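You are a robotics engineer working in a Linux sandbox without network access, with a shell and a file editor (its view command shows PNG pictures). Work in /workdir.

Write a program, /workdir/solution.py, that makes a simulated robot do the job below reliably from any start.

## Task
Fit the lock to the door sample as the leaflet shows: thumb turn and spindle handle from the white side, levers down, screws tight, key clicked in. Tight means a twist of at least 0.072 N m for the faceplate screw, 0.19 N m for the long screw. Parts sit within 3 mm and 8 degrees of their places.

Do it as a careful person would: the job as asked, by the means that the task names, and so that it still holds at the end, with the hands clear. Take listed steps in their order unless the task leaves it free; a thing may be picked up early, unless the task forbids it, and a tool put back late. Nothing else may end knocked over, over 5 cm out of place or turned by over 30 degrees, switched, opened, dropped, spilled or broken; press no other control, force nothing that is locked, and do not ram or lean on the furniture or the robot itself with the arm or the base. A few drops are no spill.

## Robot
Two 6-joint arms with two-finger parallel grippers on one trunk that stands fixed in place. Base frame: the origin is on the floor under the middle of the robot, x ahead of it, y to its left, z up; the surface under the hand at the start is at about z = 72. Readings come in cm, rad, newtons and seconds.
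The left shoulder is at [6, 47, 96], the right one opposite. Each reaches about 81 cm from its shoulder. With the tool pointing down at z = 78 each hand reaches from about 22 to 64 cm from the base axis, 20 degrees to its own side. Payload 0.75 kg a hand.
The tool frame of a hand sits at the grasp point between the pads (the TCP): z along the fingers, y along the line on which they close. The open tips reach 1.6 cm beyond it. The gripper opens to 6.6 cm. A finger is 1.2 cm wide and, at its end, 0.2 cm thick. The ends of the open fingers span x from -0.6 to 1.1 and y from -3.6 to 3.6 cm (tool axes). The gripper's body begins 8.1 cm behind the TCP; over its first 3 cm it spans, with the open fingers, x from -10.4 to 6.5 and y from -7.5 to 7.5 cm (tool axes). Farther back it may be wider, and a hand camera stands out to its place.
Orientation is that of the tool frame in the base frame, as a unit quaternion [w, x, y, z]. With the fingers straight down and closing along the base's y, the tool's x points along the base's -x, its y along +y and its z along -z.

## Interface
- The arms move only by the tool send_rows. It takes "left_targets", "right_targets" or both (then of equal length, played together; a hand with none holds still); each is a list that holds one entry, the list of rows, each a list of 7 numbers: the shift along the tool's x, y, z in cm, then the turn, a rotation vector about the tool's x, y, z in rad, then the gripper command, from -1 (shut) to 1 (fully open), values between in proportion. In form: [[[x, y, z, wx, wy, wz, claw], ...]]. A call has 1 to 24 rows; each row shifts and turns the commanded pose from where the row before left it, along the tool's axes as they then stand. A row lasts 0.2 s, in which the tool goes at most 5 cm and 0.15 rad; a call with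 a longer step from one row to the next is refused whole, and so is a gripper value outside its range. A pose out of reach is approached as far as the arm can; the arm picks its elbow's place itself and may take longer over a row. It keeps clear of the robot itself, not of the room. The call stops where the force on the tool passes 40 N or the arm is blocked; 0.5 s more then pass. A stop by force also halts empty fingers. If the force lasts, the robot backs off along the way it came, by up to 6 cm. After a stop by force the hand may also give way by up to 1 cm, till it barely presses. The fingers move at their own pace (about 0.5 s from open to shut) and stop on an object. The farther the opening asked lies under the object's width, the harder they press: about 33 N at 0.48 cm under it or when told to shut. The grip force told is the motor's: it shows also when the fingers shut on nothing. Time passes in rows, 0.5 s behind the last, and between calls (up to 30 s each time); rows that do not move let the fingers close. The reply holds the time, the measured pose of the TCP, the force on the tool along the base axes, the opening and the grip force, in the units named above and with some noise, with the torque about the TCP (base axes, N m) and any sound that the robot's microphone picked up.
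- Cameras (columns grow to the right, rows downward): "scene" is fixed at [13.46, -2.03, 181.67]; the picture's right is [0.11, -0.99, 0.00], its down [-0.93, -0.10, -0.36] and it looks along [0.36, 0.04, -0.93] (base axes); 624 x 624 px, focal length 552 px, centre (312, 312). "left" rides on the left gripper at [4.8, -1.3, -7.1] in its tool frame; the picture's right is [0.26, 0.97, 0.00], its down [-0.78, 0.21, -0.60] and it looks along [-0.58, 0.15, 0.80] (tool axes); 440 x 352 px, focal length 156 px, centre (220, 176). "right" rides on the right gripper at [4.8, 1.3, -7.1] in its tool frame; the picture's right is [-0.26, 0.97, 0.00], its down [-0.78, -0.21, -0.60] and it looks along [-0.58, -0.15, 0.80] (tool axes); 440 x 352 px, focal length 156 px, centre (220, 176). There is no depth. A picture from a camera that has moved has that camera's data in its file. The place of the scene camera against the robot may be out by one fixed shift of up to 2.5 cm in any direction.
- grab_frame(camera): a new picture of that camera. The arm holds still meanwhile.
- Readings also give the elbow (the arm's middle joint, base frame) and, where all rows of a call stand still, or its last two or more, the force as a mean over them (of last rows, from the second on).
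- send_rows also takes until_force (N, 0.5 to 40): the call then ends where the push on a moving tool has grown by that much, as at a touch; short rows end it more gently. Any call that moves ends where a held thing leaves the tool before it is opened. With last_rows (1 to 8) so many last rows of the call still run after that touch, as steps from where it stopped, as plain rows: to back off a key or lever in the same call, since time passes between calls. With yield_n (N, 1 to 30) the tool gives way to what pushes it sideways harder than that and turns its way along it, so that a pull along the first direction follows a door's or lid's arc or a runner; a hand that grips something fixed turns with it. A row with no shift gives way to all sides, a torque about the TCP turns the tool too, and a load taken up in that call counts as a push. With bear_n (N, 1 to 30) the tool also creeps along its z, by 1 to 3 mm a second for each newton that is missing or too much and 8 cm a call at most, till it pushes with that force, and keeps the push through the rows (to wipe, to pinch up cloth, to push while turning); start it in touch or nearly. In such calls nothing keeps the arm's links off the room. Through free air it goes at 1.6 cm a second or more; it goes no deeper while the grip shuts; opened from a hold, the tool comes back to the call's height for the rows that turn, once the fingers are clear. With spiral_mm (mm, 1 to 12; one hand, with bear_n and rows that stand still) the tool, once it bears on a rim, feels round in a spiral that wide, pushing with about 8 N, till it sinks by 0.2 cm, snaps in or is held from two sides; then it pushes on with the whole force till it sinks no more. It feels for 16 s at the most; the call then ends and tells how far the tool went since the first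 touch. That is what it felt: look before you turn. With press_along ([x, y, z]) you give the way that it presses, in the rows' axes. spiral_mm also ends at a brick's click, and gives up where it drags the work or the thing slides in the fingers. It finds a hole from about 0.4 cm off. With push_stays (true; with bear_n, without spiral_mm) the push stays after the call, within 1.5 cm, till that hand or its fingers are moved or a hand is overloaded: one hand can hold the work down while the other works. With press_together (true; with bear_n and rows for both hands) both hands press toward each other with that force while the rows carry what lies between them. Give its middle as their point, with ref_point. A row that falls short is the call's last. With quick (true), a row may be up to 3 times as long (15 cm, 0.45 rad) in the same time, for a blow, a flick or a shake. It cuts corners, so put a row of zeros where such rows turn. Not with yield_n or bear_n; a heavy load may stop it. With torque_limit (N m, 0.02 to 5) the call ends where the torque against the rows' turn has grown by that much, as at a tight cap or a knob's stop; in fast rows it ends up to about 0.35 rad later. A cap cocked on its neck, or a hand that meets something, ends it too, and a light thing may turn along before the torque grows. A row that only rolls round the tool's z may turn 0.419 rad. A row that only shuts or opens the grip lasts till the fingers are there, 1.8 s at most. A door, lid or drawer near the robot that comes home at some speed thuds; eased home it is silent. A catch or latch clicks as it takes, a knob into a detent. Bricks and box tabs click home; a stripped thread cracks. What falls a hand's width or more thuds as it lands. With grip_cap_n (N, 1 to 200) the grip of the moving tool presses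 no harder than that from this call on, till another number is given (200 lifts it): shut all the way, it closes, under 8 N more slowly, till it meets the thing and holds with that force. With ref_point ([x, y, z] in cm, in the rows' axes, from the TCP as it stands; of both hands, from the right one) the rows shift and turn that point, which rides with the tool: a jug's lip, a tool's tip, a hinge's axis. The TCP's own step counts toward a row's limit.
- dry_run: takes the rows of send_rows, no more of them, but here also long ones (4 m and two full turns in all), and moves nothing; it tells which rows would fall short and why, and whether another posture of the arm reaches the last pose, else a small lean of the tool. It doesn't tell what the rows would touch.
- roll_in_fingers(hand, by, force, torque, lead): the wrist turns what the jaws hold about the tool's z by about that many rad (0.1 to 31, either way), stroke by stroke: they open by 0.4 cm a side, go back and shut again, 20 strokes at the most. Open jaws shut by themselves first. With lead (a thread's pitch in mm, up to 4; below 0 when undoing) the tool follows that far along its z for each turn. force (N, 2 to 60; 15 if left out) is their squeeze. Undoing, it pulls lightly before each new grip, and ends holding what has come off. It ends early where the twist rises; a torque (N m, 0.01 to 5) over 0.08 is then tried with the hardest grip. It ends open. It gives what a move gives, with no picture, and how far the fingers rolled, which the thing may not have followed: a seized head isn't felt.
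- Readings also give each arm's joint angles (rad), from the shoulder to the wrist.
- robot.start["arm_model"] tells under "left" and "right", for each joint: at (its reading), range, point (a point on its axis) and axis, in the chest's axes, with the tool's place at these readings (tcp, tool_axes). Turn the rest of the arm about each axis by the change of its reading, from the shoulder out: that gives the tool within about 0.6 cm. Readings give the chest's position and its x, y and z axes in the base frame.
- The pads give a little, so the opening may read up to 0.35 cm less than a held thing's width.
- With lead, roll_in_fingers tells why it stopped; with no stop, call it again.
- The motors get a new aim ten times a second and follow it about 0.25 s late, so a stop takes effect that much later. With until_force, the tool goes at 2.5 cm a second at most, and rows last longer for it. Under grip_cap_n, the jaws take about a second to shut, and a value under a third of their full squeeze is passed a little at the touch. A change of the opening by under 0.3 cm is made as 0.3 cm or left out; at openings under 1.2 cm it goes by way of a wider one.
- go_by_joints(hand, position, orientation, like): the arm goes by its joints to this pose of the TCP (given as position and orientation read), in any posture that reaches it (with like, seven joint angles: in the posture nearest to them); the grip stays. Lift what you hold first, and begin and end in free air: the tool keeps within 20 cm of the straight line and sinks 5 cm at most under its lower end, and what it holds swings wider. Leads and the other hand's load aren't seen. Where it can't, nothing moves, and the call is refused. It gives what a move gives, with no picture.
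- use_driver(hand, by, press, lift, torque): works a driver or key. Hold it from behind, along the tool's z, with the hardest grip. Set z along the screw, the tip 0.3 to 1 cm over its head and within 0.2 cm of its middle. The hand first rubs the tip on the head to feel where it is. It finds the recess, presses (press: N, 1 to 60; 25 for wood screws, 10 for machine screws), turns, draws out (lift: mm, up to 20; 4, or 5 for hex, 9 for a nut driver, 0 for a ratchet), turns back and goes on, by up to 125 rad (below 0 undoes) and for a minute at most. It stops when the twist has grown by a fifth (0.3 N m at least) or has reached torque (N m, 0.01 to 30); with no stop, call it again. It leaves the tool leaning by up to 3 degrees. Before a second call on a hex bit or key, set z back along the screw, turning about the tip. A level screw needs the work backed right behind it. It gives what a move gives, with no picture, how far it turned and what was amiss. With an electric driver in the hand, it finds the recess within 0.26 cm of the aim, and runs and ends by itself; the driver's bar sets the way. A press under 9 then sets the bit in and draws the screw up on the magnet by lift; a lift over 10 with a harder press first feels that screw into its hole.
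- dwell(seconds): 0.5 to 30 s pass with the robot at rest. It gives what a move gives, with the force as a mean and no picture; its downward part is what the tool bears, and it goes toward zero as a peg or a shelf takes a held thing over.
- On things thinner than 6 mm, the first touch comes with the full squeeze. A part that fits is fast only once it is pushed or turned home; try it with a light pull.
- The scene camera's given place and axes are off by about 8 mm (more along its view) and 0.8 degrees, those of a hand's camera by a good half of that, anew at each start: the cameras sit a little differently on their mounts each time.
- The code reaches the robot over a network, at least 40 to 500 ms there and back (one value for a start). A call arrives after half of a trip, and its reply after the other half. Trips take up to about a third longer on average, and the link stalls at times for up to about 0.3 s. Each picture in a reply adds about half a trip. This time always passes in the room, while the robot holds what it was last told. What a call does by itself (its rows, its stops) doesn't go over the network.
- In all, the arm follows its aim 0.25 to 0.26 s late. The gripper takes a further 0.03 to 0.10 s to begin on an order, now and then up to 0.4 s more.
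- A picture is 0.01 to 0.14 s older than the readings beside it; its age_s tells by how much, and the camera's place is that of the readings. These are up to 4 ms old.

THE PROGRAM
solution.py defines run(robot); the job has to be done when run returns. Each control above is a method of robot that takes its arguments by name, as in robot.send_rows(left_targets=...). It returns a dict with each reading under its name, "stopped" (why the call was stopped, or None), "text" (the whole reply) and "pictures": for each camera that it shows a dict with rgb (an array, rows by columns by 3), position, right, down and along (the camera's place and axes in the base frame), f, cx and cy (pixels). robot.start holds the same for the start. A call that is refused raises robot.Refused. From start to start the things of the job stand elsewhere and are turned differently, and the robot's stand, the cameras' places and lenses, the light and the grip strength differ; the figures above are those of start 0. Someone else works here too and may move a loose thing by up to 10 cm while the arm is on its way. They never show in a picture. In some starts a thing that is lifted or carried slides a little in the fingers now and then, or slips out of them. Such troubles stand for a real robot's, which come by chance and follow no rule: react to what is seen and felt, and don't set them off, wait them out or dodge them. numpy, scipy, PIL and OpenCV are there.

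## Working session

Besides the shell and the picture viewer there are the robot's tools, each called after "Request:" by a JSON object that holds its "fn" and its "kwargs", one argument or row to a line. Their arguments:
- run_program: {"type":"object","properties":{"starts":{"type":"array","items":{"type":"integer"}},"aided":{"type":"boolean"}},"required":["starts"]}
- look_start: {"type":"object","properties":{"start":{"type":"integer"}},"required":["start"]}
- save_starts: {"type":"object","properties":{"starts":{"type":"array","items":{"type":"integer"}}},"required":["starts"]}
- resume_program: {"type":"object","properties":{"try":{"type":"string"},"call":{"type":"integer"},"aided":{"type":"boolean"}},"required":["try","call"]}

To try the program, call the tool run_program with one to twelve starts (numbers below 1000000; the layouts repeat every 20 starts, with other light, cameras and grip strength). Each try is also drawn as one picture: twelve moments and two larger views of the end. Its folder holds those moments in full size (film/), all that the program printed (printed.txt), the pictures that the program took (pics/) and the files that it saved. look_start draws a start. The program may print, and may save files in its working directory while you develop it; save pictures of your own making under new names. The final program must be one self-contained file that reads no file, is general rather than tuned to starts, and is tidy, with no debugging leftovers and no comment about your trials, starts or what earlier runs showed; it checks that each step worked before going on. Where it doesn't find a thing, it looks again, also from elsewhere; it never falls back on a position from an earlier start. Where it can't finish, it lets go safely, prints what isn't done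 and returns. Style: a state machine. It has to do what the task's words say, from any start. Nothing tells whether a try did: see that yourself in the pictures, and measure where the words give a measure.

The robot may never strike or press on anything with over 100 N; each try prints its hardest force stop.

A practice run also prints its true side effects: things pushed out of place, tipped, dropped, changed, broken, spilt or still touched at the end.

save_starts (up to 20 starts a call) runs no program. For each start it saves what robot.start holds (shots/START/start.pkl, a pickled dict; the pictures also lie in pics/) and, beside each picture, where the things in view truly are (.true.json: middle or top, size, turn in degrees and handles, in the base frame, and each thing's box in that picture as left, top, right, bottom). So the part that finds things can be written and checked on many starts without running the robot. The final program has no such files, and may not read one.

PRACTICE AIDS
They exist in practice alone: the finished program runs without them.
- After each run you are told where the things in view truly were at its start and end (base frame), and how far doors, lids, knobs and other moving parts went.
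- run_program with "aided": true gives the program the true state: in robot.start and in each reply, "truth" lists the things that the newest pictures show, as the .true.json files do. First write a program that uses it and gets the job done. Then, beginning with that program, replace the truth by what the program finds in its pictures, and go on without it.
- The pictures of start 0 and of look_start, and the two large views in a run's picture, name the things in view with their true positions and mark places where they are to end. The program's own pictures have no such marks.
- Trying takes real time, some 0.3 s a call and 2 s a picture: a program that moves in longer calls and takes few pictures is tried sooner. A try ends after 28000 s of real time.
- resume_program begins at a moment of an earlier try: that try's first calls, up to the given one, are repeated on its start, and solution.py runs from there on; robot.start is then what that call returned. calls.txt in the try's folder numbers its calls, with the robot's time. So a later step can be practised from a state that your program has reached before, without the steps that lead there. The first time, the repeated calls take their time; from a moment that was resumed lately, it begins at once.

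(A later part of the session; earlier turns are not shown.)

View /workdir/runs/147_start506/film.png

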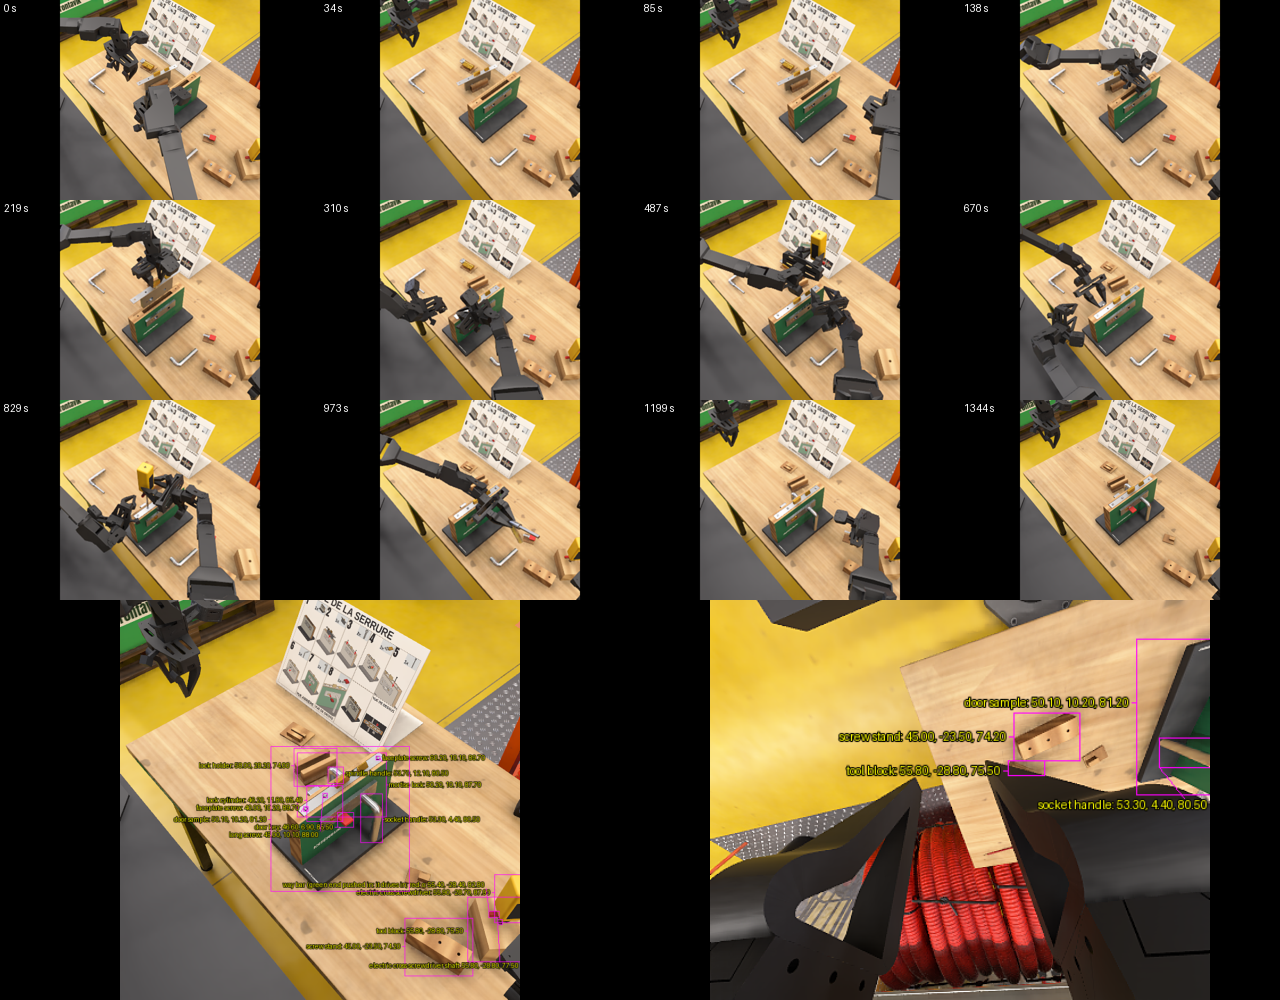

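Request:
{"fn": "run_program", "kwargs": {
  "starts": [520,521,522,523,528,530,531]
}}

```text
start 520: the program ran to its end; ended at 1620 s after 748 calls; force stops 0; side effects: none; picture: runs/148_start520/film.png
truly, at the start (base frame, cm): mortise lock middle [51.9, 18.2, 77.5], turned -72.0 degrees; lock cylinder middle [58.0, 41.4, 74.5], turned -154.0 degrees; spindle handle middle [43.4, 37.2, 72.9], turned 12.0 degrees; socket handle middle [35.9, -19.5, 72.9], turned 26.0 degrees; door key middle [68.4, -18.6, 74.4], turned -98.0 degrees; long screw middle [51.1, -40.8, 75.4], turned -57.0 degrees; door sample middle [52.0, 0.0, 81.2], turned -90.0 degrees; lock holder middle [51.9, 18.2, 74.0], turned -72.0 degrees; screw stand middle [49.0, -37.5, 74.2], turned -57.0 degrees; electric cross screwdriver middle [68.3, -35.5, 87.9], turned -77.0 degrees
truly, at the end (base frame, cm): mortise lock middle [50.2, 0.1, 87.7], turned -90.0 degrees; lock cylinder middle [46.3, 1.6, 85.4], turned -91.0 degrees; spindle handle middle [33.1, 7.2, 74.1], turned -51.0 degrees; socket handle middle [35.9, -19.5, 72.9], turned 26.0 degrees; door key middle [68.4, -18.6, 74.4], turned -98.0 degrees; faceplate screw middle [40.2, 0.0, 89.7], turned -76.0 degrees; faceplate screw middle [60.4, 0.1, 89.7], turned -30.0 degrees; long screw middle [45.0, 0.1, 88.0], turned -87.0 degrees; screw stand middle [49.0, -37.5, 74.2], turned -57.0 degrees; electric cross screwdriver middle [68.2, -35.5, 87.9], turned -86.0 degrees; way bar (green end pushed in: it drives in; red: o middle [67.9, -35.5, 82.8], slid to 0.5 (shut -0.5, open 0.5); cylinder rest middle [58.5, 40.4, 73.0], turned -87.0 degrees; lock holder middle [51.9, 18.2, 74.0], turned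 -72.0 degrees
truly, parts that move: way bar (green end pushed in: it drives in; red: o slides from -5 (shut) to 5 (open) mm: 5 at the start, 5 to 5 on the way, 5 at the end; electric cross screwdriver shaft turns from 0 (shut) to 360 (open) degrees: -0 at the start, -6905.8 to -0 on the way, -6905.8 at the end
Could not put the spindle handle in from the white side: the spindle handle is not where it was
Could not put the spindle handle in from the white side: the spindle handle is not where it was
Could not recover from trouble: stopped in row 8 (right hand): the held thing left the tool; the commanded pose is now the measured one
Could not put the spindle handle in from the white side: the spindle handle is nowhere to be seen
Could not put the spindle handle in from the white side: the spindle handle is nowhere to be seen
Could not put the spindle handle in from the white side: the right arm finds no place to look from
Could not put the spindle handle in from the white side: the hands find no way to take the spindle handle
Not done: put the spindle handle in from the white side; make room for the socket handle; snap the socket handle on; click the key in; slide the door sample back; take the hands clear

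start 521: the program ran to its end; ended at 1356 s after 784 calls; force stops 0; side effects: none; picture: runs/148_start521/film.png
truly, at the start (base frame, cm): mortise lock middle [51.2, 12.8, 77.5], turned -69.0 degrees; lock cylinder middle [49.5, 31.5, 74.5], turned -153.0 degrees; spindle handle middle [37.1, 30.6, 72.9], turned -2.0 degrees; socket handle middle [35.1, -19.9, 72.9], turned 4.0 degrees; door key middle [50.5, -25.0, 74.4], turned -93.0 degrees; faceplate screw middle [47.1, -31.7, 76.8], turned -81.0 degrees; faceplate screw middle [47.7, -35.7, 76.8], turned -81.0 degrees; long screw middle [48.3, -39.7, 75.4], turned -81.0 degrees; lock holder middle [51.2, 12.8, 74.0], turned -69.0 degrees; door sample middle [52.0, -5.0, 81.2], turned -90.0 degrees; cylinder rest middle [50.0, 30.6, 73.0], turned -86.0 degrees
truly, at the end (base frame, cm): mortise lock middle [50.0, -4.8, 87.7], turned -88.0 degrees; lock cylinder middle [46.0, -3.3, 85.4], turned -90.0 degrees; spindle handle middle [53.4, -2.6, 80.5], turned -44.0 degrees; socket handle middle [53.7, -10.3, 80.5], turned -178.0 degrees; door key middle [46.7, -8.2, 85.5], turned -142.0 degrees; faceplate screw middle [39.9, -5.2, 89.7], turned -158.0 degrees; faceplate screw middle [60.0, -4.3, 89.7], turned 134.0 degrees; long screw middle [44.8, -4.9, 88.0], turned 172.0 degrees; electric cross screwdriver middle [59.7, -37.3, 87.9], turned -68.0 degrees; screw stand middle [47.8, -35.7, 74.2], turned -82.0 degrees; cylinder rest middle [49.9, 30.6, 73.0], turned -86.0 degrees; tool block middle [59.8, -37.1, 75.5], turned -76.0 degrees; key rest middle [50.5, -25.2, 73.0], turned -93.0 degrees
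truly, parts that move: way bar (green end pushed in: it drives in; red: o slides from -5 (shut) to 5 (open) mm: 5 at the start, 5 to 5 on the way, 5 at the end; electric cross screwdriver shaft turns from 0 (shut) to 360 (open) degrees: -0 at the start, -12457.7 to -0 on the way, -12457.7 at the end
Could not snap the socket handle on: the socket handle has moved
The lock is fitted.

start 522: the program ran to its end; ended at 1499 s after 874 calls; force stops 0; side effects: none; picture: runs/148_start522/film.png
truly, at the start (base frame, cm): mortise lock middle [48.0, 20.5, 77.5], turned -108.0 degrees; lock cylinder middle [66.7, 45.1, 74.5], turned -172.0 degrees; spindle handle middle [46.3, 42.5, 72.9], turned 5.0 degrees; socket handle middle [40.4, -14.0, 72.9], turned -10.0 degrees; door key middle [64.3, -18.7, 74.4], turned -83.0 degrees; faceplate screw middle [41.8, -29.1, 76.8], turned -82.0 degrees; faceplate screw middle [42.4, -33.1, 76.8], turned -82.0 degrees; long screw middle [43.0, -37.0, 75.4], turned -82.0 degrees; electric cross screwdriver middle [57.9, -33.7, 87.9], turned -68.0 degrees; screw stand middle [42.4, -33.1, 74.2], turned -82.0 degrees; way bar (green end pushed in: it drives in; red: o middle [57.5, -33.9, 82.8], slid to 0.5 (shut -0.5, open 0.5); door sample middle [57.0, 5.0, 81.2], turned -90.0 degrees; lock holder middle [48.0, 20.5, 74.0], turned -108.0 degrees; tool block middle [58.0, -33.6, 75.5], turned -68.0 degrees
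truly, at the end (base frame, cm): mortise lock middle [55.0, 5.2, 87.7], turned -91.0 degrees; lock cylinder middle [51.0, 6.9, 85.4], turned -93.0 degrees; spindle handle middle [58.4, 7.0, 80.5], turned -20.0 degrees; socket handle middle [58.2, -0.7, 80.5], turned 178.0 degrees; door key middle [51.4, 2.1, 85.5], turned -170.0 degrees; faceplate screw middle [44.8, 5.4, 89.7], turned -142.0 degrees; faceplate screw middle [65.0, 4.9, 89.7], turned 100.0 degrees; long screw middle [49.8, 5.3, 88.0], turned 176.0 degrees; electric cross screwdriver middle [57.8, -33.4, 87.9], turned -60.0 degrees; way bar (green end pushed in: it drives in; red: o middle [57.5, -33.7, 82.8], slid to 0.5 (shut -0.5, open 0.5); screw stand middle [42.6, -33.1, 74.2], turned -82.0 degrees; tool block middle [58.0, -33.6, 75.5], turned -68.0 degrees; lock holder middle [47.9, 20.5, 74.0], turned -108.0 degrees
truly, parts that move: way bar (green end pushed in: it drives in; red: o slides from -5 (shut) to 5 (open) mm: 5 at the start, 5 to 5 on the way, 5 at the end; electric cross screwdriver shaft turns from 0 (shut) to 360 (open) degrees: -0 at the start, -6858.4 to -0 on the way, -6858.4 at the end
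The lock is fitted.

start 523: the program ran to its end; ended at 1729 s after 797 calls; force stops 0; side effects: none; picture: runs/148_start523/film.png
truly, at the start (base frame, cm): mortise lock middle [48.0, 19.2, 77.5], turned -95.0 degrees; lock cylinder middle [62.9, 37.3, 74.5], turned -163.0 degrees; spindle handle middle [48.1, 39.8, 72.9], turned 34.0 degrees; socket handle middle [43.3, -14.2, 72.9], turned -6.0 degrees; door key middle [59.9, -18.6, 74.4], turned -107.0 degrees; faceplate screw middle [44.6, -30.6, 76.8], turned -93.0 degrees; faceplate screw middle [44.4, -34.6, 76.8], turned -93.0 degrees; long screw middle [44.3, -38.6, 75.4], turned -93.0 degrees; lock holder middle [48.0, 19.2, 74.0], turned -95.0 degrees; door sample middle [57.0, 0.0, 81.2], turned -90.0 degrees; screw stand middle [44.4, -34.6, 74.2], turned -93.0 degrees; electric cross screwdriver middle [58.6, -39.6, 87.9], turned -96.0 degrees; key rest middle [59.9, -18.7, 73.0], turned -107.0 degrees; way bar (green end pushed in: it drives in; red: o middle [58.2, -39.5, 82.8], slid to 0.5 (shut -0.5, open 0.5); electric cross screwdriver shaft middle [58.7, -39.6, 77.5], turned to -0.0 degrees (shut 0.0, open 360.0)
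truly, at the end (base frame, cm): mortise lock middle [54.6, 0.2, 87.7], turned -90.0 degrees; lock cylinder middle [50.6, 1.8, 85.4], turned -92.0 degrees; spindle handle middle [58.0, 2.2, 80.5], turned -90.0 degrees; socket handle middle [58.1, -5.5, 80.5], turned 13.0 degrees; door key middle [51.1, -3.0, 85.5], turned -164.0 degrees; faceplate screw middle [44.5, 0.1, 89.7], turned 143.0 degrees; faceplate screw middle [64.7, 0.3, 89.7], turned 122.0 degrees; long screw middle [49.4, 0.2, 88.0], turned 171.0 degrees; electric cross screwdriver middle [58.5, -39.8, 87.9], turned -104.0 degrees; way bar (green end pushed in: it drives in; red: o middle [58.2, -39.6, 82.8], slid to 0.5 (shut -0.5, open 0.5); screw stand middle [44.5, -34.5, 74.2], turned -93.0 degrees; electric cross screwdriver shaft middle [58.8, -39.6, 77.5], turned to -6905.1 degrees (shut 0.0, open 360.0); tool block middle [58.8, -39.5, 75.5], turned -96.0 degrees; lock holder middle [48.0, 19.1, 74.0], turned -95.0 degrees
truly, parts that move: way bar (green end pushed in: it drives in; red: o slides from -5 (shut) to 5 (open) mm: 5 at the start, 5 to 5 on the way, 5 at the end; electric cross screwdriver shaft turns from 0 (shut) to 360 (open) degrees: -0 at the start, -6905.1 to -0 on the way, -6905.1 at the end
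The lock is fitted.

start 528: the program ran to its end; ended at 1429 s after 750 calls; force stops 0; side effects: none; picture: runs/148_start528/film.png
truly, at the start (base frame, cm): mortise lock middle [60.7, 16.6, 77.5], turned -74.0 degrees; lock cylinder middle [67.3, 31.0, 74.5], turned -149.0 degrees; spindle handle middle [46.4, 33.2, 72.9], turned -20.0 degrees; socket handle middle [49.7, -28.2, 72.9], turned 20.0 degrees; door key middle [55.2, -18.8, 74.4], turned -80.0 degrees; faceplate screw middle [54.6, -37.5, 76.8], turned -103.0 degrees; faceplate screw middle [53.7, -41.4, 76.8], turned -103.0 degrees; long screw middle [52.8, -45.3, 75.4], turned -103.0 degrees; door sample middle [57.0, -5.0, 81.2], turned -90.0 degrees; lock holder middle [60.7, 16.6, 74.0], turned -74.0 degrees; key rest middle [55.3, -18.9, 73.0], turned -80.0 degrees
truly, at the end (base frame, cm): mortise lock middle [55.0, -4.5, 87.7], turned -90.0 degrees; lock cylinder middle [51.1, -2.9, 85.4], turned -92.0 degrees; spindle handle middle [58.5, -2.6, 80.5], turned 105.0 degrees; door key middle [51.5, -7.8, 85.5], turned -172.0 degrees; faceplate screw middle [45.0, -4.6, 89.7], turned -131.0 degrees; faceplate screw middle [65.2, -4.5, 89.7], turned -143.0 degrees; long screw middle [49.8, -4.5, 88.0], turned -90.0 degrees; screw stand middle [53.7, -41.4, 74.2], turned -103.0 degrees; electric cross screwdriver middle [70.5, -37.0, 87.9], turned -98.0 degrees; way bar (green end pushed in: it drives in; red: o middle [69.8, -37.1, 82.9], slid to 0.5 (shut -0.5, open 0.5)
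truly, parts that move: way bar (green end pushed in: it drives in; red: o slides from -5 (shut) to 5 (open) mm: 5 at the start, 5 to 5 on the way, 5 at the end; electric cross screwdriver shaft turns from 0 (shut) to 360 (open) degrees: -0 at the start, -6845.5 to -0 on the way, -6845.5 at the end
Could not put the lock into its mortise: the lock sticks in its mortise
The lock is fitted.

start 530: the program ran to its end; ended at 1431 s after 786 calls; force stops 0; side effects: none; picture: runs/148_start530/film.png
truly, at the start (base frame, cm): mortise lock middle [62.8, 24.8, 77.5], turned -68.0 degrees; lock cylinder middle [61.4, 44.5, 74.5], turned -145.0 degrees; spindle handle middle [48.2, 42.7, 72.9], turned 23.0 degrees; socket handle middle [39.9, -11.5, 72.9], turned 16.0 degrees; door key middle [53.3, -18.4, 74.4], turned -99.0 degrees; faceplate screw middle [41.5, -28.9, 76.8], turned -51.0 degrees; faceplate screw middle [44.0, -32.1, 76.8], turned -51.0 degrees; long screw middle [46.5, -35.2, 75.4], turned -51.0 degrees; electric cross screwdriver middle [56.2, -29.6, 87.9], turned -74.0 degrees; way bar (green end pushed in: it drives in; red: o middle [55.8, -29.8, 82.8], slid to 0.5 (shut -0.5, open 0.5); screw stand middle [44.0, -32.1, 74.2], turned -51.0 degrees; door sample middle [57.0, 5.0, 81.2], turned -90.0 degrees; key rest middle [53.2, -18.6, 73.0], turned -99.0 degrees
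truly, at the end (base frame, cm): mortise lock middle [55.1, 5.1, 87.7], turned -89.0 degrees; lock cylinder middle [51.1, 6.7, 85.4], turned -91.0 degrees; spindle handle middle [58.5, 7.0, 80.5], turned 90.0 degrees; socket handle middle [58.6, -0.7, 80.5], turned 2.0 degrees; door key middle [51.6, 1.8, 85.5], turned -163.0 degrees; faceplate screw middle [45.0, 5.0, 89.7], turned -113.0 degrees; faceplate screw middle [65.2, 5.2, 89.7], turned -90.0 degrees; long screw middle [49.9, 5.1, 88.0], turned -91.0 degrees; electric cross screwdriver middle [56.4, -29.5, 87.9], turned -82.0 degrees; screw stand middle [44.0, -32.1, 74.2], turned -52.0 degrees; tool block middle [56.2, -29.6, 75.5], turned -74.0 degrees
truly, parts that move: way bar (green end pushed in: it drives in; red: o slides from -5 (shut) to 5 (open) mm: 5 at the start, 5 to 5 on the way, 5 at the end; electric cross screwdriver shaft turns from 0 (shut) to 360 (open) degrees: -0 at the start, -6947.8 to -0 on the way, -6947.8 at the end
The lock is fitted.

start 531: the program ran to its end; ended at 1281 s after 734 calls; force stops 0; side effects: none; picture: runs/148_start531/film.png
truly, at the start (base frame, cm): mortise lock middle [42.3, 16.6, 77.5], turned -102.0 degrees; lock cylinder middle [54.2, 43.0, 74.5], turned -178.0 degrees; spindle handle middle [41.7, 34.7, 72.9], turned 2.0 degrees; socket handle middle [47.4, -21.6, 72.9], turned 7.0 degrees; door key middle [67.6, -18.3, 74.4], turned -93.0 degrees; faceplate screw middle [46.7, -34.6, 76.8], turned -95.0 degrees; faceplate screw middle [46.3, -38.6, 76.8], turned -95.0 degrees; long screw middle [46.0, -42.6, 75.4], turned -95.0 degrees; lock holder middle [42.3, 16.6, 74.0], turned -102.0 degrees; door sample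 middle [52.0, 0.0, 81.2], turned -90.0 degrees; screw stand middle [46.3, -38.6, 74.2], turned -95.0 degrees; electric cross screwdriver middle [67.1, -33.2, 87.9], turned -109.0 degrees
truly, at the end (base frame, cm): mortise lock middle [50.6, -1.4, 87.7], turned -90.0 degrees; lock cylinder middle [46.6, 0.2, 85.4], turned -92.0 degrees; spindle handle middle [54.1, 0.5, 80.5], turned -87.0 degrees; socket handle middle [53.9, -7.2, 80.6], turned -48.0 degrees; door key middle [47.1, -4.7, 85.5], turned -174.0 degrees; faceplate screw middle [40.4, -1.3, 89.7], turned -168.0 degrees; faceplate screw middle [60.6, -1.5, 89.7], turned 129.0 degrees; long screw middle [45.4, -1.4, 88.0], turned -42.0 degrees; screw stand middle [46.3, -38.6, 74.2], turned -95.0 degrees; electric cross screwdriver middle [67.2, -33.2, 87.9], turned -96.0 degrees; cylinder rest middle [54.2, 42.0, 73.0], turned -111.0 degrees; way bar (green end pushed in: it drives in; red: o middle [66.8, -33.2, 82.8], slid to 0.5 (shut -0.5, open 0.5); lock holder middle [42.3, 16.6, 74.0], turned -101.0 degrees
truly, parts that move: way bar (green end pushed in: it drives in; red: o slides from -5 (shut) to 5 (open) mm: 5 at the start, 5 to 5 on the way, 5 at the end; electric cross screwdriver shaft turns from 0 (shut) to 360 (open) degrees: -0 at the start, -6905.5 to -0 on the way, -6905.5 at the end
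The lock is fitted.
```

View /workdir/runs/148_start520/film.png

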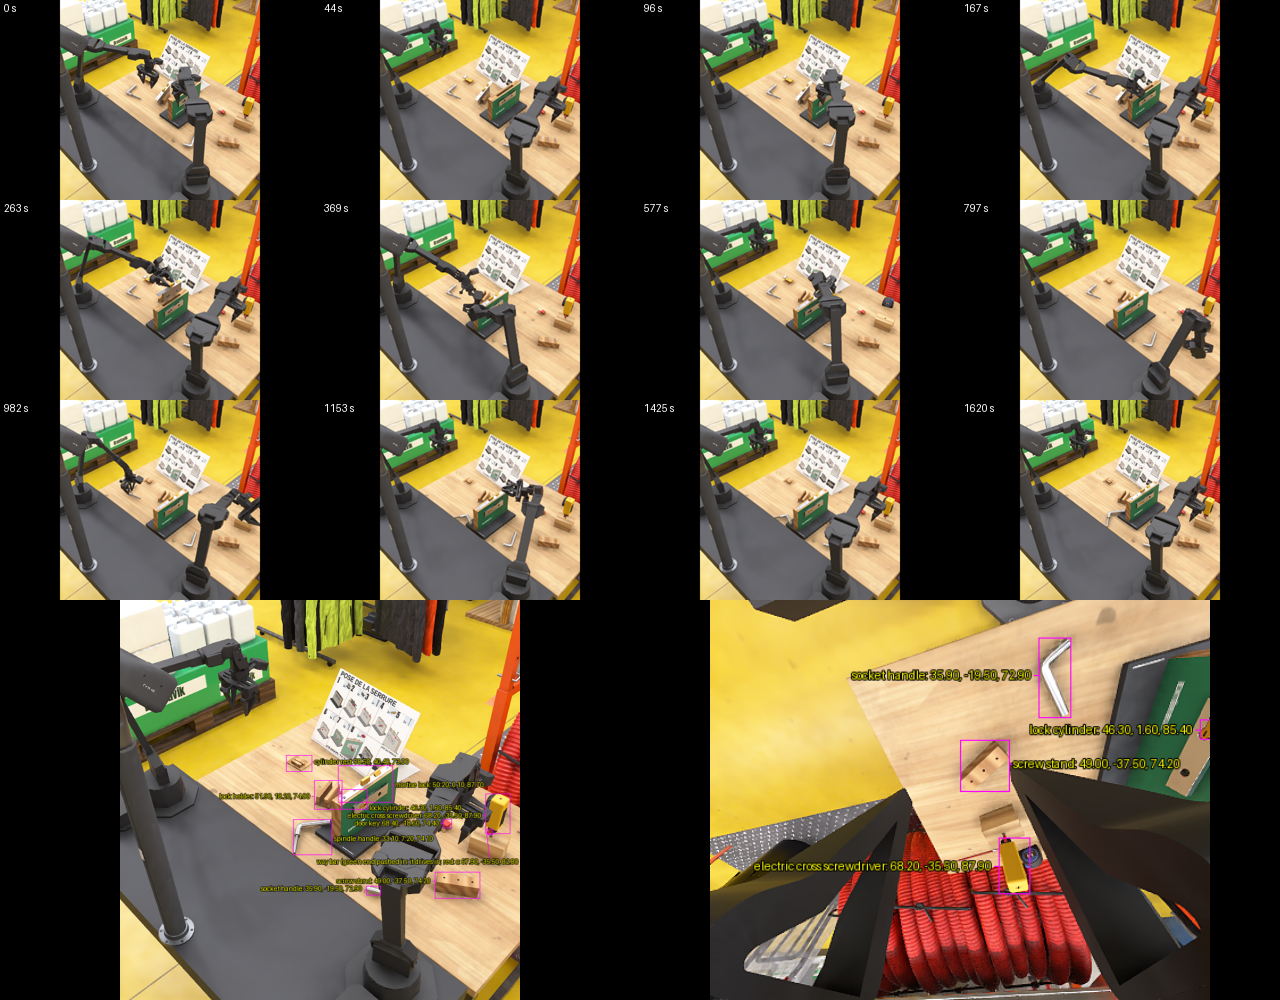

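View /workdir/runs/148_start528/film.png

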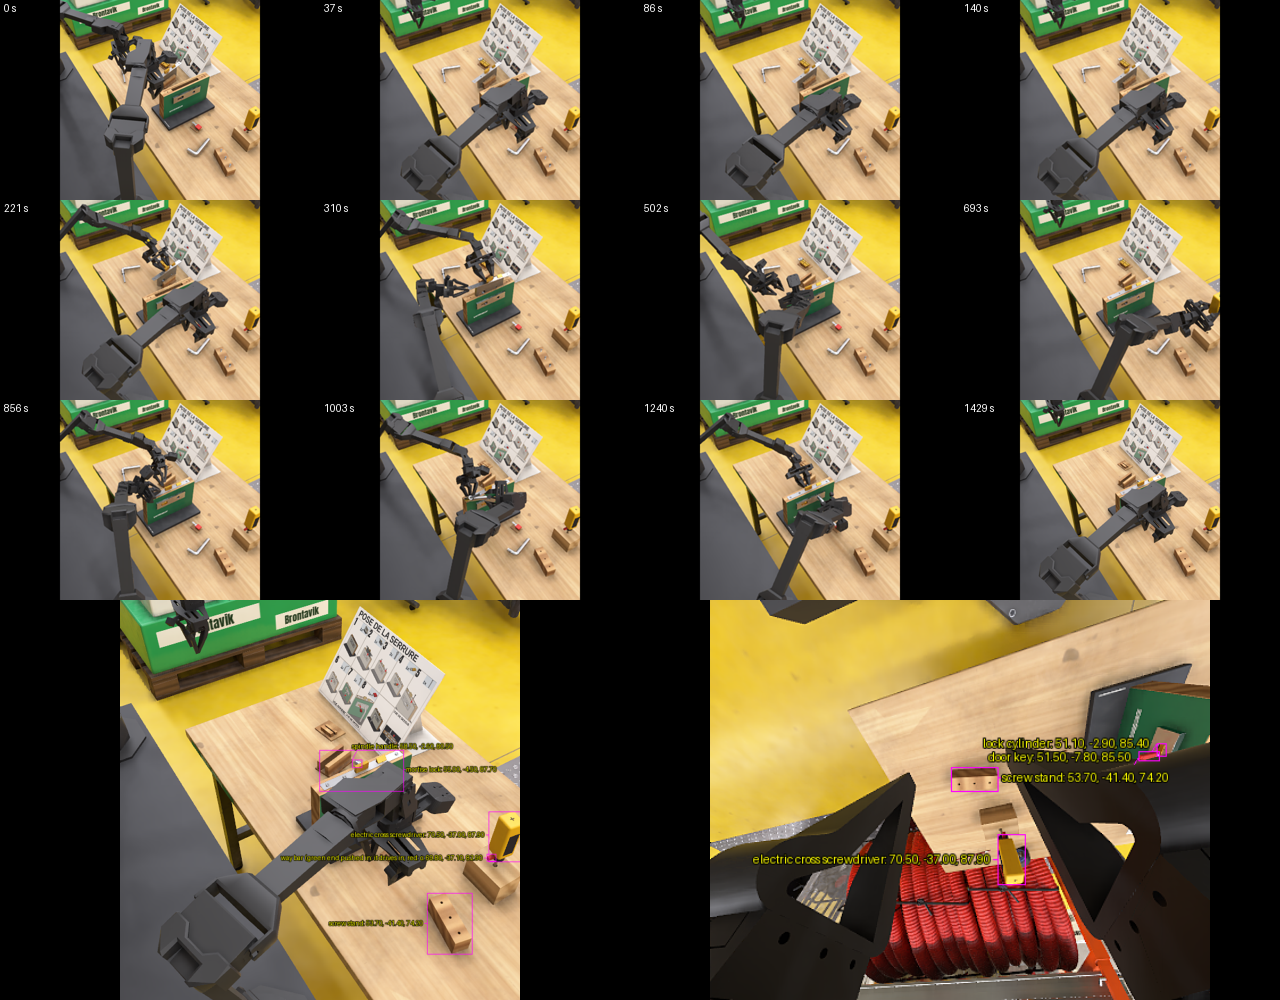

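```bash
cd /workdir; cat src/70_bench.py src/75_hands.py; cat ps.py; wc -l runs/148_start520/calls.txt; ls runs/148_start520/pics | wc -l
```

```text
# ----------------------------------------------------------------------------
# The things on the bench, and how they are found.
# ----------------------------------------------------------------------------

HAND_DOWN = np.array([0.3, 0.3, 1.3, 0, 1.5, 0.3])
LOOKOUTS = np.array([(33, 20, 0.05, 0.4), (36, 39, 0.05, 0.1), (54, 36, 0.2, 0.1),      # x, y, lean, turn inward
                     (52, 21, 0.22, 0.1), (43, 27, 0.15, 0.1)])


def lying(where, shift, angle):
    """Doubt about a thing that stands on the bench, in its own axes."""
    return doubt([shift, shift, 0.03], [0.1, 0.1, angle], where[:3, :3].T)


def spun(where, count=18):
    return [where @ pose(rotation=turn(Z * 2 * np.pi * i / count)) for i in range(count)]


def tipped(height, axis, *angles):
    return [pose(height * Z, turn(axis * angle * DEG)) for angle in angles]


def upright(where):
    """The pose on the bench under a pose, with its heading."""
    return pose(flat(where[:3, 3]) + BENCH * Z, turn(Z * heading(where)))


class Bench:
    def __init__(self, robot):
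        self.robot, self.scene, self.pictures = robot, Scene(), []
        scene = self.scene
        self.left, self.right = Arm(robot, scene, "left"), Arm(robot, scene, "right")

        grasps = [pinches((x, 0, DOOR_TOP - 1.6), Y, 3.94, {0: 0}) for x in (-10, -6, -3, 0, 3)]
        self.door = Part(scene, "door sample", door_shape(), grasps, [])

        grasps = [pinches((-0.385, 0, 1.15), X, 3.53, askew(16, 8, 0.2), 0.9, step=5, final=True)]
        self.lock = Part(scene, "lock", lock_shape(), grasps, tipped(1.1, X, -86.4, 86.4), 4.0, (0, 0, -3))

        grasps = [leading((0, 4.8, 0), -Y, 3.1), pinches((0, 4.8, 0), X, 3.1, askew(36, 12, 0.15, 1)),
                  *(pinches((-0.84, y, 0), X, 3.2, askew(42, 14, 0.1, 0.5), 0.8, step=15) for y in (-1.9, 1.7))]
        self.cylinder = Part(scene, "cylinder", cylinder_shape(), grasps, tipped(1.0, Y, -14, 194), 1.0)

        head, middle = (0, -1.8, 0), (0, -0.15, 0)
        grasps = [leading(head, Y, 2.55), pinches(head, Z, 0.74, askew(24, 24, 0.05, 4), step=15),
                  pinches(head, X, 2.55, {-24: 14, 24: 14, **askew(12, 12, 0.15, 0.5)}),
                  pinches(head, X, 2.55, {-24: 16, 24: 16, **askew(12, 12, 0.15, 3)}, 1.35),
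                  pinches(middle, Y, 5.4, {0: 2}, 0.6, step=5), pinches(middle, Y, 5.4, {-9: 3.5, 9: 3.5}, 0.2),
                  pinches(middle, Y, 5.4, {0: 7}, 1.3),
                  *(pinches((0, y, 0), Z, 0.22, {0: 0.5}, 1.1, step=15) for y in (0.9, 1.6))]
        self.key = Part(scene, "key", key_shape(), grasps, tipped(0.38, Y, 0) + tipped(1.25, Y, 90))

        tilts = {0: 0.5, -10: 0, -16: 0.5, -22: 1}
        grasps = np.concatenate([pinches((0, 0, z), Z, 4.3, tilts, 0.9, True, 9) for z in (13.8, 15.5, 17.5)])
        poses = grasps["pose"]
        grasps["cost"] += 0.2 * poses[:, 2, 3] + 5 * np.abs(poses[:, :2, 1]).min(1)
        grasps["final"] = poses[:, 2, 0] > 0
        self.driver = Part(scene, "driver", driver_shape(), [grasps], spun(*tipped(2.1, Y, 90), 4), 3.0, (0, 0, 15))

        tilts = {0: 2, -15: 1, -30: 0, -38: 0.4, -46: 0.8}
        grasps = np.concatenate([pinches((0, 0, -0.1), Z, 0.8, costs, depth, True, 15, final=True)
                                 for costs, depth in ((tilts, 1.25), ({-20: 4, -30: 4}, 1.45))])
        grasps["cost"] += 1.5 * (grasps["pose"][:, 2, 0] > 0)
        self.screws = []
        for name, length, _ in SCREWS:
            shank = pinches((0, 0, 0.7 - length), Z, 0.35, {35: 2, 45: 2.5}, 1.2, True, 30)
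            shank = shank[shank["pose"][:, 2, 0] > 0]       # with the camera on the head's side
            stances = tipped(0.41, Y, 87) + tipped(length, Y, 0) + tipped(0, Y, 180)
            self.screws.append(Part(scene, name, screw_shape(length), [grasps, shank], stances))

        grasps = [leading((0, NECK - BEND, -BEND), -Y, 1.65, 1.6),
                  *(pinches((0, NECK, z), Z, 1.7, askew(30, 15, 0.04, cost + depth), depth, True, 15)
                    for z, cost in ((-2.6, 0), (-5.5, 0.3), (-8.5, 1)) for depth in (0.4, 0.95))]
        stances = tipped(TUBE, Y, -90, 90)
        self.spindle = Part(scene, "spindle handle", handle_shape(True), grasps, stances, 1.5, (0, 2.8, -3.5))
        self.socket = Part(scene, "socket handle", handle_shape(False), grasps, stances, 1.3, (0, 4, -4))

        self.stand = Thing(scene, "screw stand", stand_shape())
        for screw, (_, _, position) in zip(self.screws, SCREWS):
            screw.reset(self.stand, pose(position), doubt(0.02, [0.5, 0.5, 0]))
        self.leaflet = Thing(scene, "leaflet", leaflet_shape())
        self.block = Thing(scene, "tool block", tool_block_shape())
        holder = Thing(scene, "lock holder", block_shape((-5, -3, 0), (5, 3, 4)))
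        cradle = Thing(scene, "cylinder rest", rest_shape([(-3.5, -3.7), (2.5, 4.3)], [(-2.5, -2.2), (-0.8, 2.2)]))
        key_rest = Thing(scene, "key rest", rest_shape([(-2, -2.7), (2, 2.3)], [(-0.8, -2.6), (0.8, -0.5)]))
        self.rests = {self.lock: (holder, 8.3), self.cylinder: (cradle, 2.5),      # with the part's height on it
                      self.key: (key_rest, 2.4), self.driver: (self.block, 0.6)}
        self.fingers = Thing(scene, "fingers", Shape())
        for arm in scene.arms:
            self.check_camera(arm, robot.start["pictures"][arm.name])

    @property
    def free_arms(self):
        return [arm for arm in self.scene.arms if arm.load is None]

    def check_camera(self, arm, data):
        """The fingers show how the camera sits on the hand."""
        self.fingers.shape = finger_shape(arm.opening)
        self.fingers.reset(arm.tool, np.eye(4), doubt(0.005, 0.02))
        self.scene.sight({arm: Picture(data, arm.camera.pose)}, self.fingers)

    def see(self, arms, *things):
        """Takes a picture with each of the arms; returns those of the things that they show."""
        views = {arm: arm.look() for arm in arms}
        return [thing for thing in things if self.scene.sight(views, thing)]

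    @staticmethod
    def watch(arm, points, direction, distance, coming=()):
        arm.travel(arm.vantage(np.asarray(points), direction, distance, coming))

    @staticmethod
    def park(arm):
        arm.travel(arm.nearest(pose((34, -40 * arm.sense, 108), axes(-Z, -X)), HAND_DOWN))

    def survey(self):
        """The free arms take pictures of the whole bench, each time from slightly other places."""
        self.pictures = []
        for arm in self.free_arms:
            arm.grip(6.6)
            for x, y, lean, inward in LOOKOUTS + RANDOM.uniform(-1, 1, LOOKOUTS.shape) * (2, 2, 0.02, 0.1):
                rotation = turn(Z * inward * arm.sense) @ axes((lean, 0, -1), -X)
                with suppress(Trouble):
                    arm.travel(arm.nearest(pose((x, -y * arm.sense, 103), rotation), HAND_DOWN))
                    picture = arm.look()
                    if self.door.known and self.scene.sight({arm: picture}, self.door):
                        picture.camera = arm.camera.pose
                    self.pictures.append(picture)
            self.park(arm)

    def comb(self, point):
        """The nearer free arm takes close pictures of the bench all round a point."""
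        arm, self.pictures = min(self.free_arms, key=lambda arm: arm.span(point)), []
        patch = lattice((-5, -5), (5, 5), 5).reshape(-1, 3) + flat(point) + BENCH * Z
        arm.grip(6.6)
        for angle in np.arange(0, 360, 72) + RANDOM.uniform(0, 72):
            aside = turn(Z * angle * DEG) @ X
            with suppress(Trouble):
                self.watch(arm, patch + 3 * aside, -0.4 * aside - Z, 15)
                self.pictures.append(arm.look())

    def leave_rest(self, thing):
        if thing in self.rests and self.rests[thing][0].parent is thing:
            self.rests[thing][0].hand_to(None)

    def note(self, thing, where, shift, angle):
        """Takes a thing to stand at a pose, as measured against the door; and with it what it rests on or bears.
        What has fallen may lean on something."""
        anchor = None if thing is self.door else self.door
        self.leave_rest(thing)
        thing.reset(anchor, where if anchor is None else inverse(anchor.pose) @ where, lying(where, shift, angle))
        thing.hand_to(None)
        thing.known, thing.play = True, lying(where, 0.4, 1.5) if anchor is None else lying(where, 1, 5)
        if thing in self.rests and where[2, 2] > 0.99 and abs(where[2, 3] - BENCH - self.rests[thing][1]) < 0.2:
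            rest, height = self.rests[thing]
            rest.reset(thing, pose(-height * Z), lying(np.eye(4), 0.1, 1))
            rest.known = True
        elif thing in (*self.rests, *self.screws) or thing in (self.spindle, self.socket) and thing.taken is not None:
            thing.loosen(doubt(0.15, 8) if thing is self.key else doubt(0.1, 4))
        if thing is self.driver:
            thing.loosen(doubt(0, [0.8, 0.8, 0], lever=-4 * Z))
        for screw in self.screws:
            screw.known |= screw.parent is thing

    def guises(self, thing):
        """The ways in which a thing may be met with: shape, stances, and by how many degrees it may be turned."""
        level, swing = pose(rotation=turn(Z * heading(thing.pose))), 30 if thing.known else 60
        if thing is self.stand:
            shape = stand_shape([screw for screw in self.screws if screw.parent is thing])
            return [(shape, [shifted(level, 4.5 * Z)], swing)]
        if thing is self.door:
            return [(door_shape(self.lock.parent is thing, self.right.load is not None), [level], 30)]
        if thing is self.leaflet:
            return [(thing.shape, [level], 30)]
        guises = [(thing.shape, thing.stances, 180)]
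        if thing in self.rests:
            rest, height = self.rests[thing]
            shape = thing.shape.joined(rest.shape, pose(-height * Z)) if thing is self.driver else thing.shape
            guises.append((shape, [pose(height * Z)], 180))
        return guises

    def locate(self, thing, anew=True):
        """Finds a thing anywhere on the bench in new pictures; or first, on its rest, in the last ones.
        A screw shows only from near by, and is looked for around where it was last."""
        guises, thing.known = self.guises(thing), False
        apart = doubt(1.5, 3) if self.scene.floor > BENCH and thing is self.door else doubt(0.25, 0.7)
        for again in (anew, True):
            if thing in self.screws:
                self.comb(thing.pose[:3, 3])
            elif again:
                self.survey()
            where = Search(self.pictures, self.scene.solids(thing.borne)).find(guises if again else guises[-1:], apart)
            if where is not None:
                return self.note(thing, where, 1.5 if thing is self.door else 0.5, 3)
        raise Trouble(f"the {thing.name} is nowhere to be seen")

    def inspect(self, thing, arms):
        """The nearer of the arms has a close look at a thing; tells whether it is there."""
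        things = [thing.parent, thing] if thing.parent in (self.stand, self.door) else [thing]
        points = (self.stand if thing.parent is self.stand else thing).outline()
        arm = min(arms, key=lambda arm: arm.span(points.mean(0)))
        toward = unit(flat(points.mean(0) - arm.shoulder[:3, 3]))
        self.watch(arm, points, toward - (0.5 if points[:, 2].max() > BENCH + 12 else 1.3) * Z,
                   7 + 0.5 * np.ptp(points, axis=0).max())
        if thing in self.screws and thing.parent is None:
            self.tell_ends(thing, {arm: arm.look()})
        return thing in self.see([arm], *things)

    def tell_ends(self, screw, views):
        """A loose screw is easily taken end for end; it is turned round if a close view clearly shows it so."""
        first, support = screw.local, self.scene.fit(views, screw)[0].support
        screw.local = first @ pose(-screw.shape.length * Z, turn(np.pi * X))
        if self.scene.fit(views, screw)[0].support < support + 0.15:
            screw.local = first

    def examine(self, thing, arms):
        """Makes sure where a thing is."""
        if not (thing.known and any(self.inspect(thing, arms) for _ in range(2))):
            if thing.parent is not self.door:
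                self.locate(self.stand if thing.parent is self.stand else thing)
            if not self.inspect(thing, arms):
                thing.hand_to(None)
                raise Trouble(f"the {thing.name} is not where it was")

    def confirm(self, part, arms):
        """Makes sure that a part is on the door, from where the arms are or else by a close look of the first."""
        if part not in self.see(arms, self.door, part):
            self.examine(part, arms[:1])

    def gauge_door(self, low=False):
        """The free arms look at the door from their side, which also shows them their own errors."""
        for arm in self.free_arms:
            points = place(self.door.pose, [(x, y, z) for x in (-12, 0, 12) for y in (-2, 2) for z in (12, DOOR_TOP)])
            direction = (0.1, 0.9 * arm.sense, -0.3) if low else (0.3, 0.6 * arm.sense, -0.7)
            self.watch(arm, points, direction, 20 if low else 24)
            seen = self.see([arm], self.door)
            self.park(arm)
            if not seen:
                return False
        return True

    def find_door(self):
        if not (self.door.known and self.gauge_door()):
            self.locate(self.door)
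            if not self.gauge_door():
                raise Trouble("the door sample is not where it seemed")

    def find_things(self):
        """Tall things come first, as they hide others."""
        for frame in self.scene.frames:
            if isinstance(frame, Thing):
                frame.known = frame is self.door
        self.survey()
        for thing in (self.leaflet, self.driver, self.lock, self.cylinder, self.key,
                      self.spindle, self.socket, self.stand):
            self.locate(thing, anew=False)
        self.scene.floor, self.pictures = BENCH, []
        self.gauge_door(low=True)


# ----------------------------------------------------------------------------
# Taking, handing over and letting go.
# ----------------------------------------------------------------------------

class Handling(Bench):
    course = None       # that of the part that was fetched last

    def clasp(self, arm, part, grasp, standoff):
        """Goes to the standoff, looks, closes in and shuts the fingers on a part."""
        giver, seated = part.bearer, part.parent is self.door
        with part.trying(grasp):
            arm.grip(grasp["opening"])
            arm.travel(standoff)
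            for back in (1.8, 0.0):
                if not self.see([arm] if giver is None else [arm, giver], *[self.door] * seated, part):
                    raise Trouble(f"the {part.name} is not where it was")
                ahead = part.pose @ grasp["pose"] @ pose(-back * Z)
                if np.linalg.norm(difference(ahead @ pose(-1.8 * Z), arm.tool.pose)[:3]) > 2:
                    raise Trouble(f"the {part.name} has moved")
                arm.line(ahead)
            arm.settle(part.pose @ grasp["pose"], doubt(0.12, 1.5), tries=4)
            if not -min(0.5, 0.6 * grasp["width"]) < arm.grip(0) - grasp["width"] < 0.6:
                raise Trouble(f"the fingers missed the {part.name}")

    def brace(self, arm, part, point):
        """Grips a part where it stands, in line with a point, to hold it against the other hand."""
        merits, joints = rate(arm, part, part.grasps, [part.pose])
        merits -= 0.4 * np.linalg.norm(np.cross(place(part.pose, part.grasps["pose"][:, :3, 3]) - point, Y), axis=1)
        for choice in best_of(merits, 60):
            grasp = part.grasps[choice]
            if arm.clearance(joints[choice], [part], grasp["opening"]).min() > 0.5:
                self.clasp(arm, part, grasp, joints[choice, -1])
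                arm.backing = arm.tool.pose
                return
        raise Trouble(f"the {arm.name} hand finds no hold on the {part.name}")

    @staticmethod
    def withdraw(arm):
        """Takes a hand that bears nothing away from what it touches."""
        arm.backing = None
        arm.rest()
        if arm.claw == -1:
            arm.grip(arm.opening + 1.5)
        arm.back_off()

    def take(self, arm, part, grasp, standoff):
        """Takes a part from where it is, be it in the other hand."""
        giver = part.bearer
        self.clasp(arm, part, grasp, standoff)
        self.leave_rest(part)
        part.hand_to(arm.tool)
        arm.load, hand = part, inverse(part.local)
        lever = -place(hand, FINGERTIP)
        part.loosen(doubt([0.06, 0.12, 0.06], 3, hand[:3, :3], lever))
        part.play = doubt([0.3, 0.05, 0.3], [6, 8, 6], hand[:3, :3], lever)
        given, part.taken = part.taken, grasp.copy()
        if giver is not None:
            giver.load = None
            giver.grip(given["opening"])
            giver.back_off()

    def check_hold(self, arm, eyes=(), marks=()):
        """Sees where the marks are, and how the load lies in the hand now."""
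        part = arm.load
        seen = self.see([arm, *eyes], *marks, part) if arm.holds else []
        if part not in seen:
            raise Trouble(f"the {part.name} has slipped")
        if marks and marks[0] not in seen:
            raise Trouble(f"the {marks[0].name} is not where it was")

    def regain(self, arm):
        """Looks for the load in the fingers, however it has swung or rolled there; tells whether it is found."""
        part, eye, options = arm.load, arm.other, []
        with suppress(Trouble):
            self.watch(eye, part.outline(), unit(part.pose[:3, 3] - eye.shoulder[:3, 3]) - 0.4 * Z, 18)
        views, local = {arm: arm.look(), eye: eye.look()}, part.local
        as_wide = part.grasps[np.abs(part.grasps["width"] - arm.opening) < 0.35]
        if not arm.holds and len(as_wide):
            part.taken = as_wide[np.trace(local[:3, :3] @ as_wide["pose"][:, :3, :3], axis1=1, axis2=2).argmax()]
            local = inverse(part.taken["pose"])
        for angle in range(-90, 91, 15):
            part.reset(arm.tool, pose(FINGERTIP, turn(Y * angle * DEG)) @ pose(-FINGERTIP) @ local, 3 * part.play)
            options.append((self.scene.fit(views, part)[0].proof - 0.001 * abs(angle), part.local))
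        part.local = max(options, key=lambda option: option[0])[1]
        part.taken["width"] = arm.opening
        return self.scene.sight(views, part)

    @staticmethod
    def let_go(arm, parent=None):
        part = arm.load
        arm.relax()
        part.hand_to(parent)
        part.play, arm.load = None, None
        arm.grip(max(part.taken["opening"], arm.opening))
        arm.back_off()

    def lay_down(self, arm):
        """Lays the load on a free spot of the bench, as low as it can be brought."""
        part, count = arm.load, 8000
        tools, balls = np.tile(np.eye(4), (count, 1, 1)), part.shape.balls(part.local)
        tools[:, :3, :3] = Rotation.from_quat(RANDOM.normal(size=(count, 4))).as_matrix()
        tools[:, 2, 3] = BENCH + np.maximum((balls[:, 3] - place(tools, balls[:, :3])[..., 2]).max(1) + 0.1,
                                            (HAND_RADII - hands(tools, part.taken["opening"])[..., 2]).max(1) + 0.25)
        tools[:, :2, 3] = RANDOM.uniform((44, 15), (62, 42), (count, 2)) * [1, -arm.sense]
        joints = arm.solve(np.stack([pose(4 * Z) @ tools, tools, tools @ pose(-STANDOFF * Z)], 1))
        centres = place(tools, balls[:, :3])
        room = gaps(centres, balls[:, 3], self.scene.solids([part]))
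        merits = np.where((leeway(joints).min(-1) > 0.1) & (room > 0.7),
                          0.4 * np.minimum(room, 3) + 0.1 * np.minimum(room, 8) - centres[..., 2].mean(1), -np.inf)
        for choice in best_of(merits.ravel(), 600):
            tool, way = tools[choice % count], joints[divmod(choice, count)]
            if arm.clearance(way, opening=part.taken["opening"], laden=False).min() > 0.2:
                arm.travel(way[0], pace=3)
                arm.line(tool, free=False)
                self.let_go(arm)
                part.known = False
                return
        raise Trouble(f"there is no room to lay the {part.name} down")

    @staticmethod
    def first_grasp(part, arm, end_merits, lift):
        """How to take a part up: if it can be with a grasp that suits its end, else with one that leads there,
        else with any, to lay it down in a better way."""
        places = [shifted(part.pose, lift * Z), part.pose]
        for least in (0, -0.4):
            rated = {hand: rate(hand, part, part.grasps, places, least) for hand in (arm, arm.other)}
            for choice in best_of(rated[arm][0] + end_merits, 1):
                return arm, part.grasps[choice], rated[arm][1][choice, -1]
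            for hand in (arm.other, arm) if lift else ():
                row = relay(part, hand, part.grasps, rated[hand][0], arm, end_merits)
                if row is not None:
                    return hand, row[0], rated[hand][1][part.grasps == row[0]][0, -1]
        for hand in (arm, arm.other) if lift and part.parent is None and not part.borne else ():
            for choice in best_of(rated[hand][0], 1):
                return hand, part.grasps[choice], rated[hand][1][choice, -1]
        raise Trouble(f"the hands find no way to take the {part.name}")

    def pick(self, part, arm, end_merits, lift):
        hand, grasp, standoff = self.first_grasp(part, arm, end_merits, lift)
        self.park(hand.other)
        self.take(hand, part, grasp, standoff)
        part.mishaps = 0
        hand.line(shifted(hand.tool.pose, lift * Z), free=False)
        self.check_hold(hand)

    def hand_over(self, part, arm, end_merits):
        giver = part.bearer
        row = relay(part, giver, part.held, np.zeros(1), arm, end_merits)
        _, showing, standoff = meeting(part, giver, *row[:2]) if row else (0, None, None)
        self.park(giver.other)
        if showing is None:
            self.lay_down(giver)
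            raise Trouble(f"the hands find no way to turn the {part.name} round")
        giver.travel(showing, pace=3)
        if not giver.holds:
            raise Trouble(f"the {part.name} has slipped")
        self.take(giver.other, part, row[1], standoff)
        self.check_hold(giver.other, [giver])

    def fetch(self, arm, course, lift, tilt=180):
        """Gets the part into the arm's hand and, unless it is in its hole already, brings it before that."""
        part, self.course = course.part, course
        if part.bearer is None:
            self.examine(part, [arm] if course.engaged else self.free_arms)
        end_merits = course.rate(arm, part.grasps)[0]
        if part.bearer is None:
            self.pick(part, arm, end_merits, 0 if course.engaged else lift)
        for _ in range(5):
            merit, seat, posture = course.rate(arm, part.held, least=-0.2)
            course.seat = course.seats[seat[0]]
            if course.engaged:
                misses = [np.linalg.norm(difference(course.place(0, seat), part.pose)) for seat in course.seats]
                course.seat = course.seats[np.argmin(misses)]
                return
            if part.bearer is arm and np.isfinite(merit[0]):
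                self.park(arm.other)
                arm.travel(posture[0], pace=3, tilt=tilt)
                return
            self.hand_over(part, arm, end_merits)
        raise Trouble(f"the {part.name} does not come to lie right in the hand")
import sys,glob,cv2
from sheet import sheet
ims=[];lab=[]
for a in sys.argv[2:]:
    r,n=a.split(':'); run='runs/%s_start%s'%tuple(r.split('_'))
    for k in n.split(','):
        f=glob.glob(f'{run}/pics/{int(k):03d}_*.png')[0]; ims.append(cv2.imread(f)[:,:,::-1]); lab.append(r+' '+f.split('/')[-1])
sheet(ims,4,out='v/%s.png'%sys.argv[1],labels=lab)
748 runs/148_start520/calls.txt
402
```

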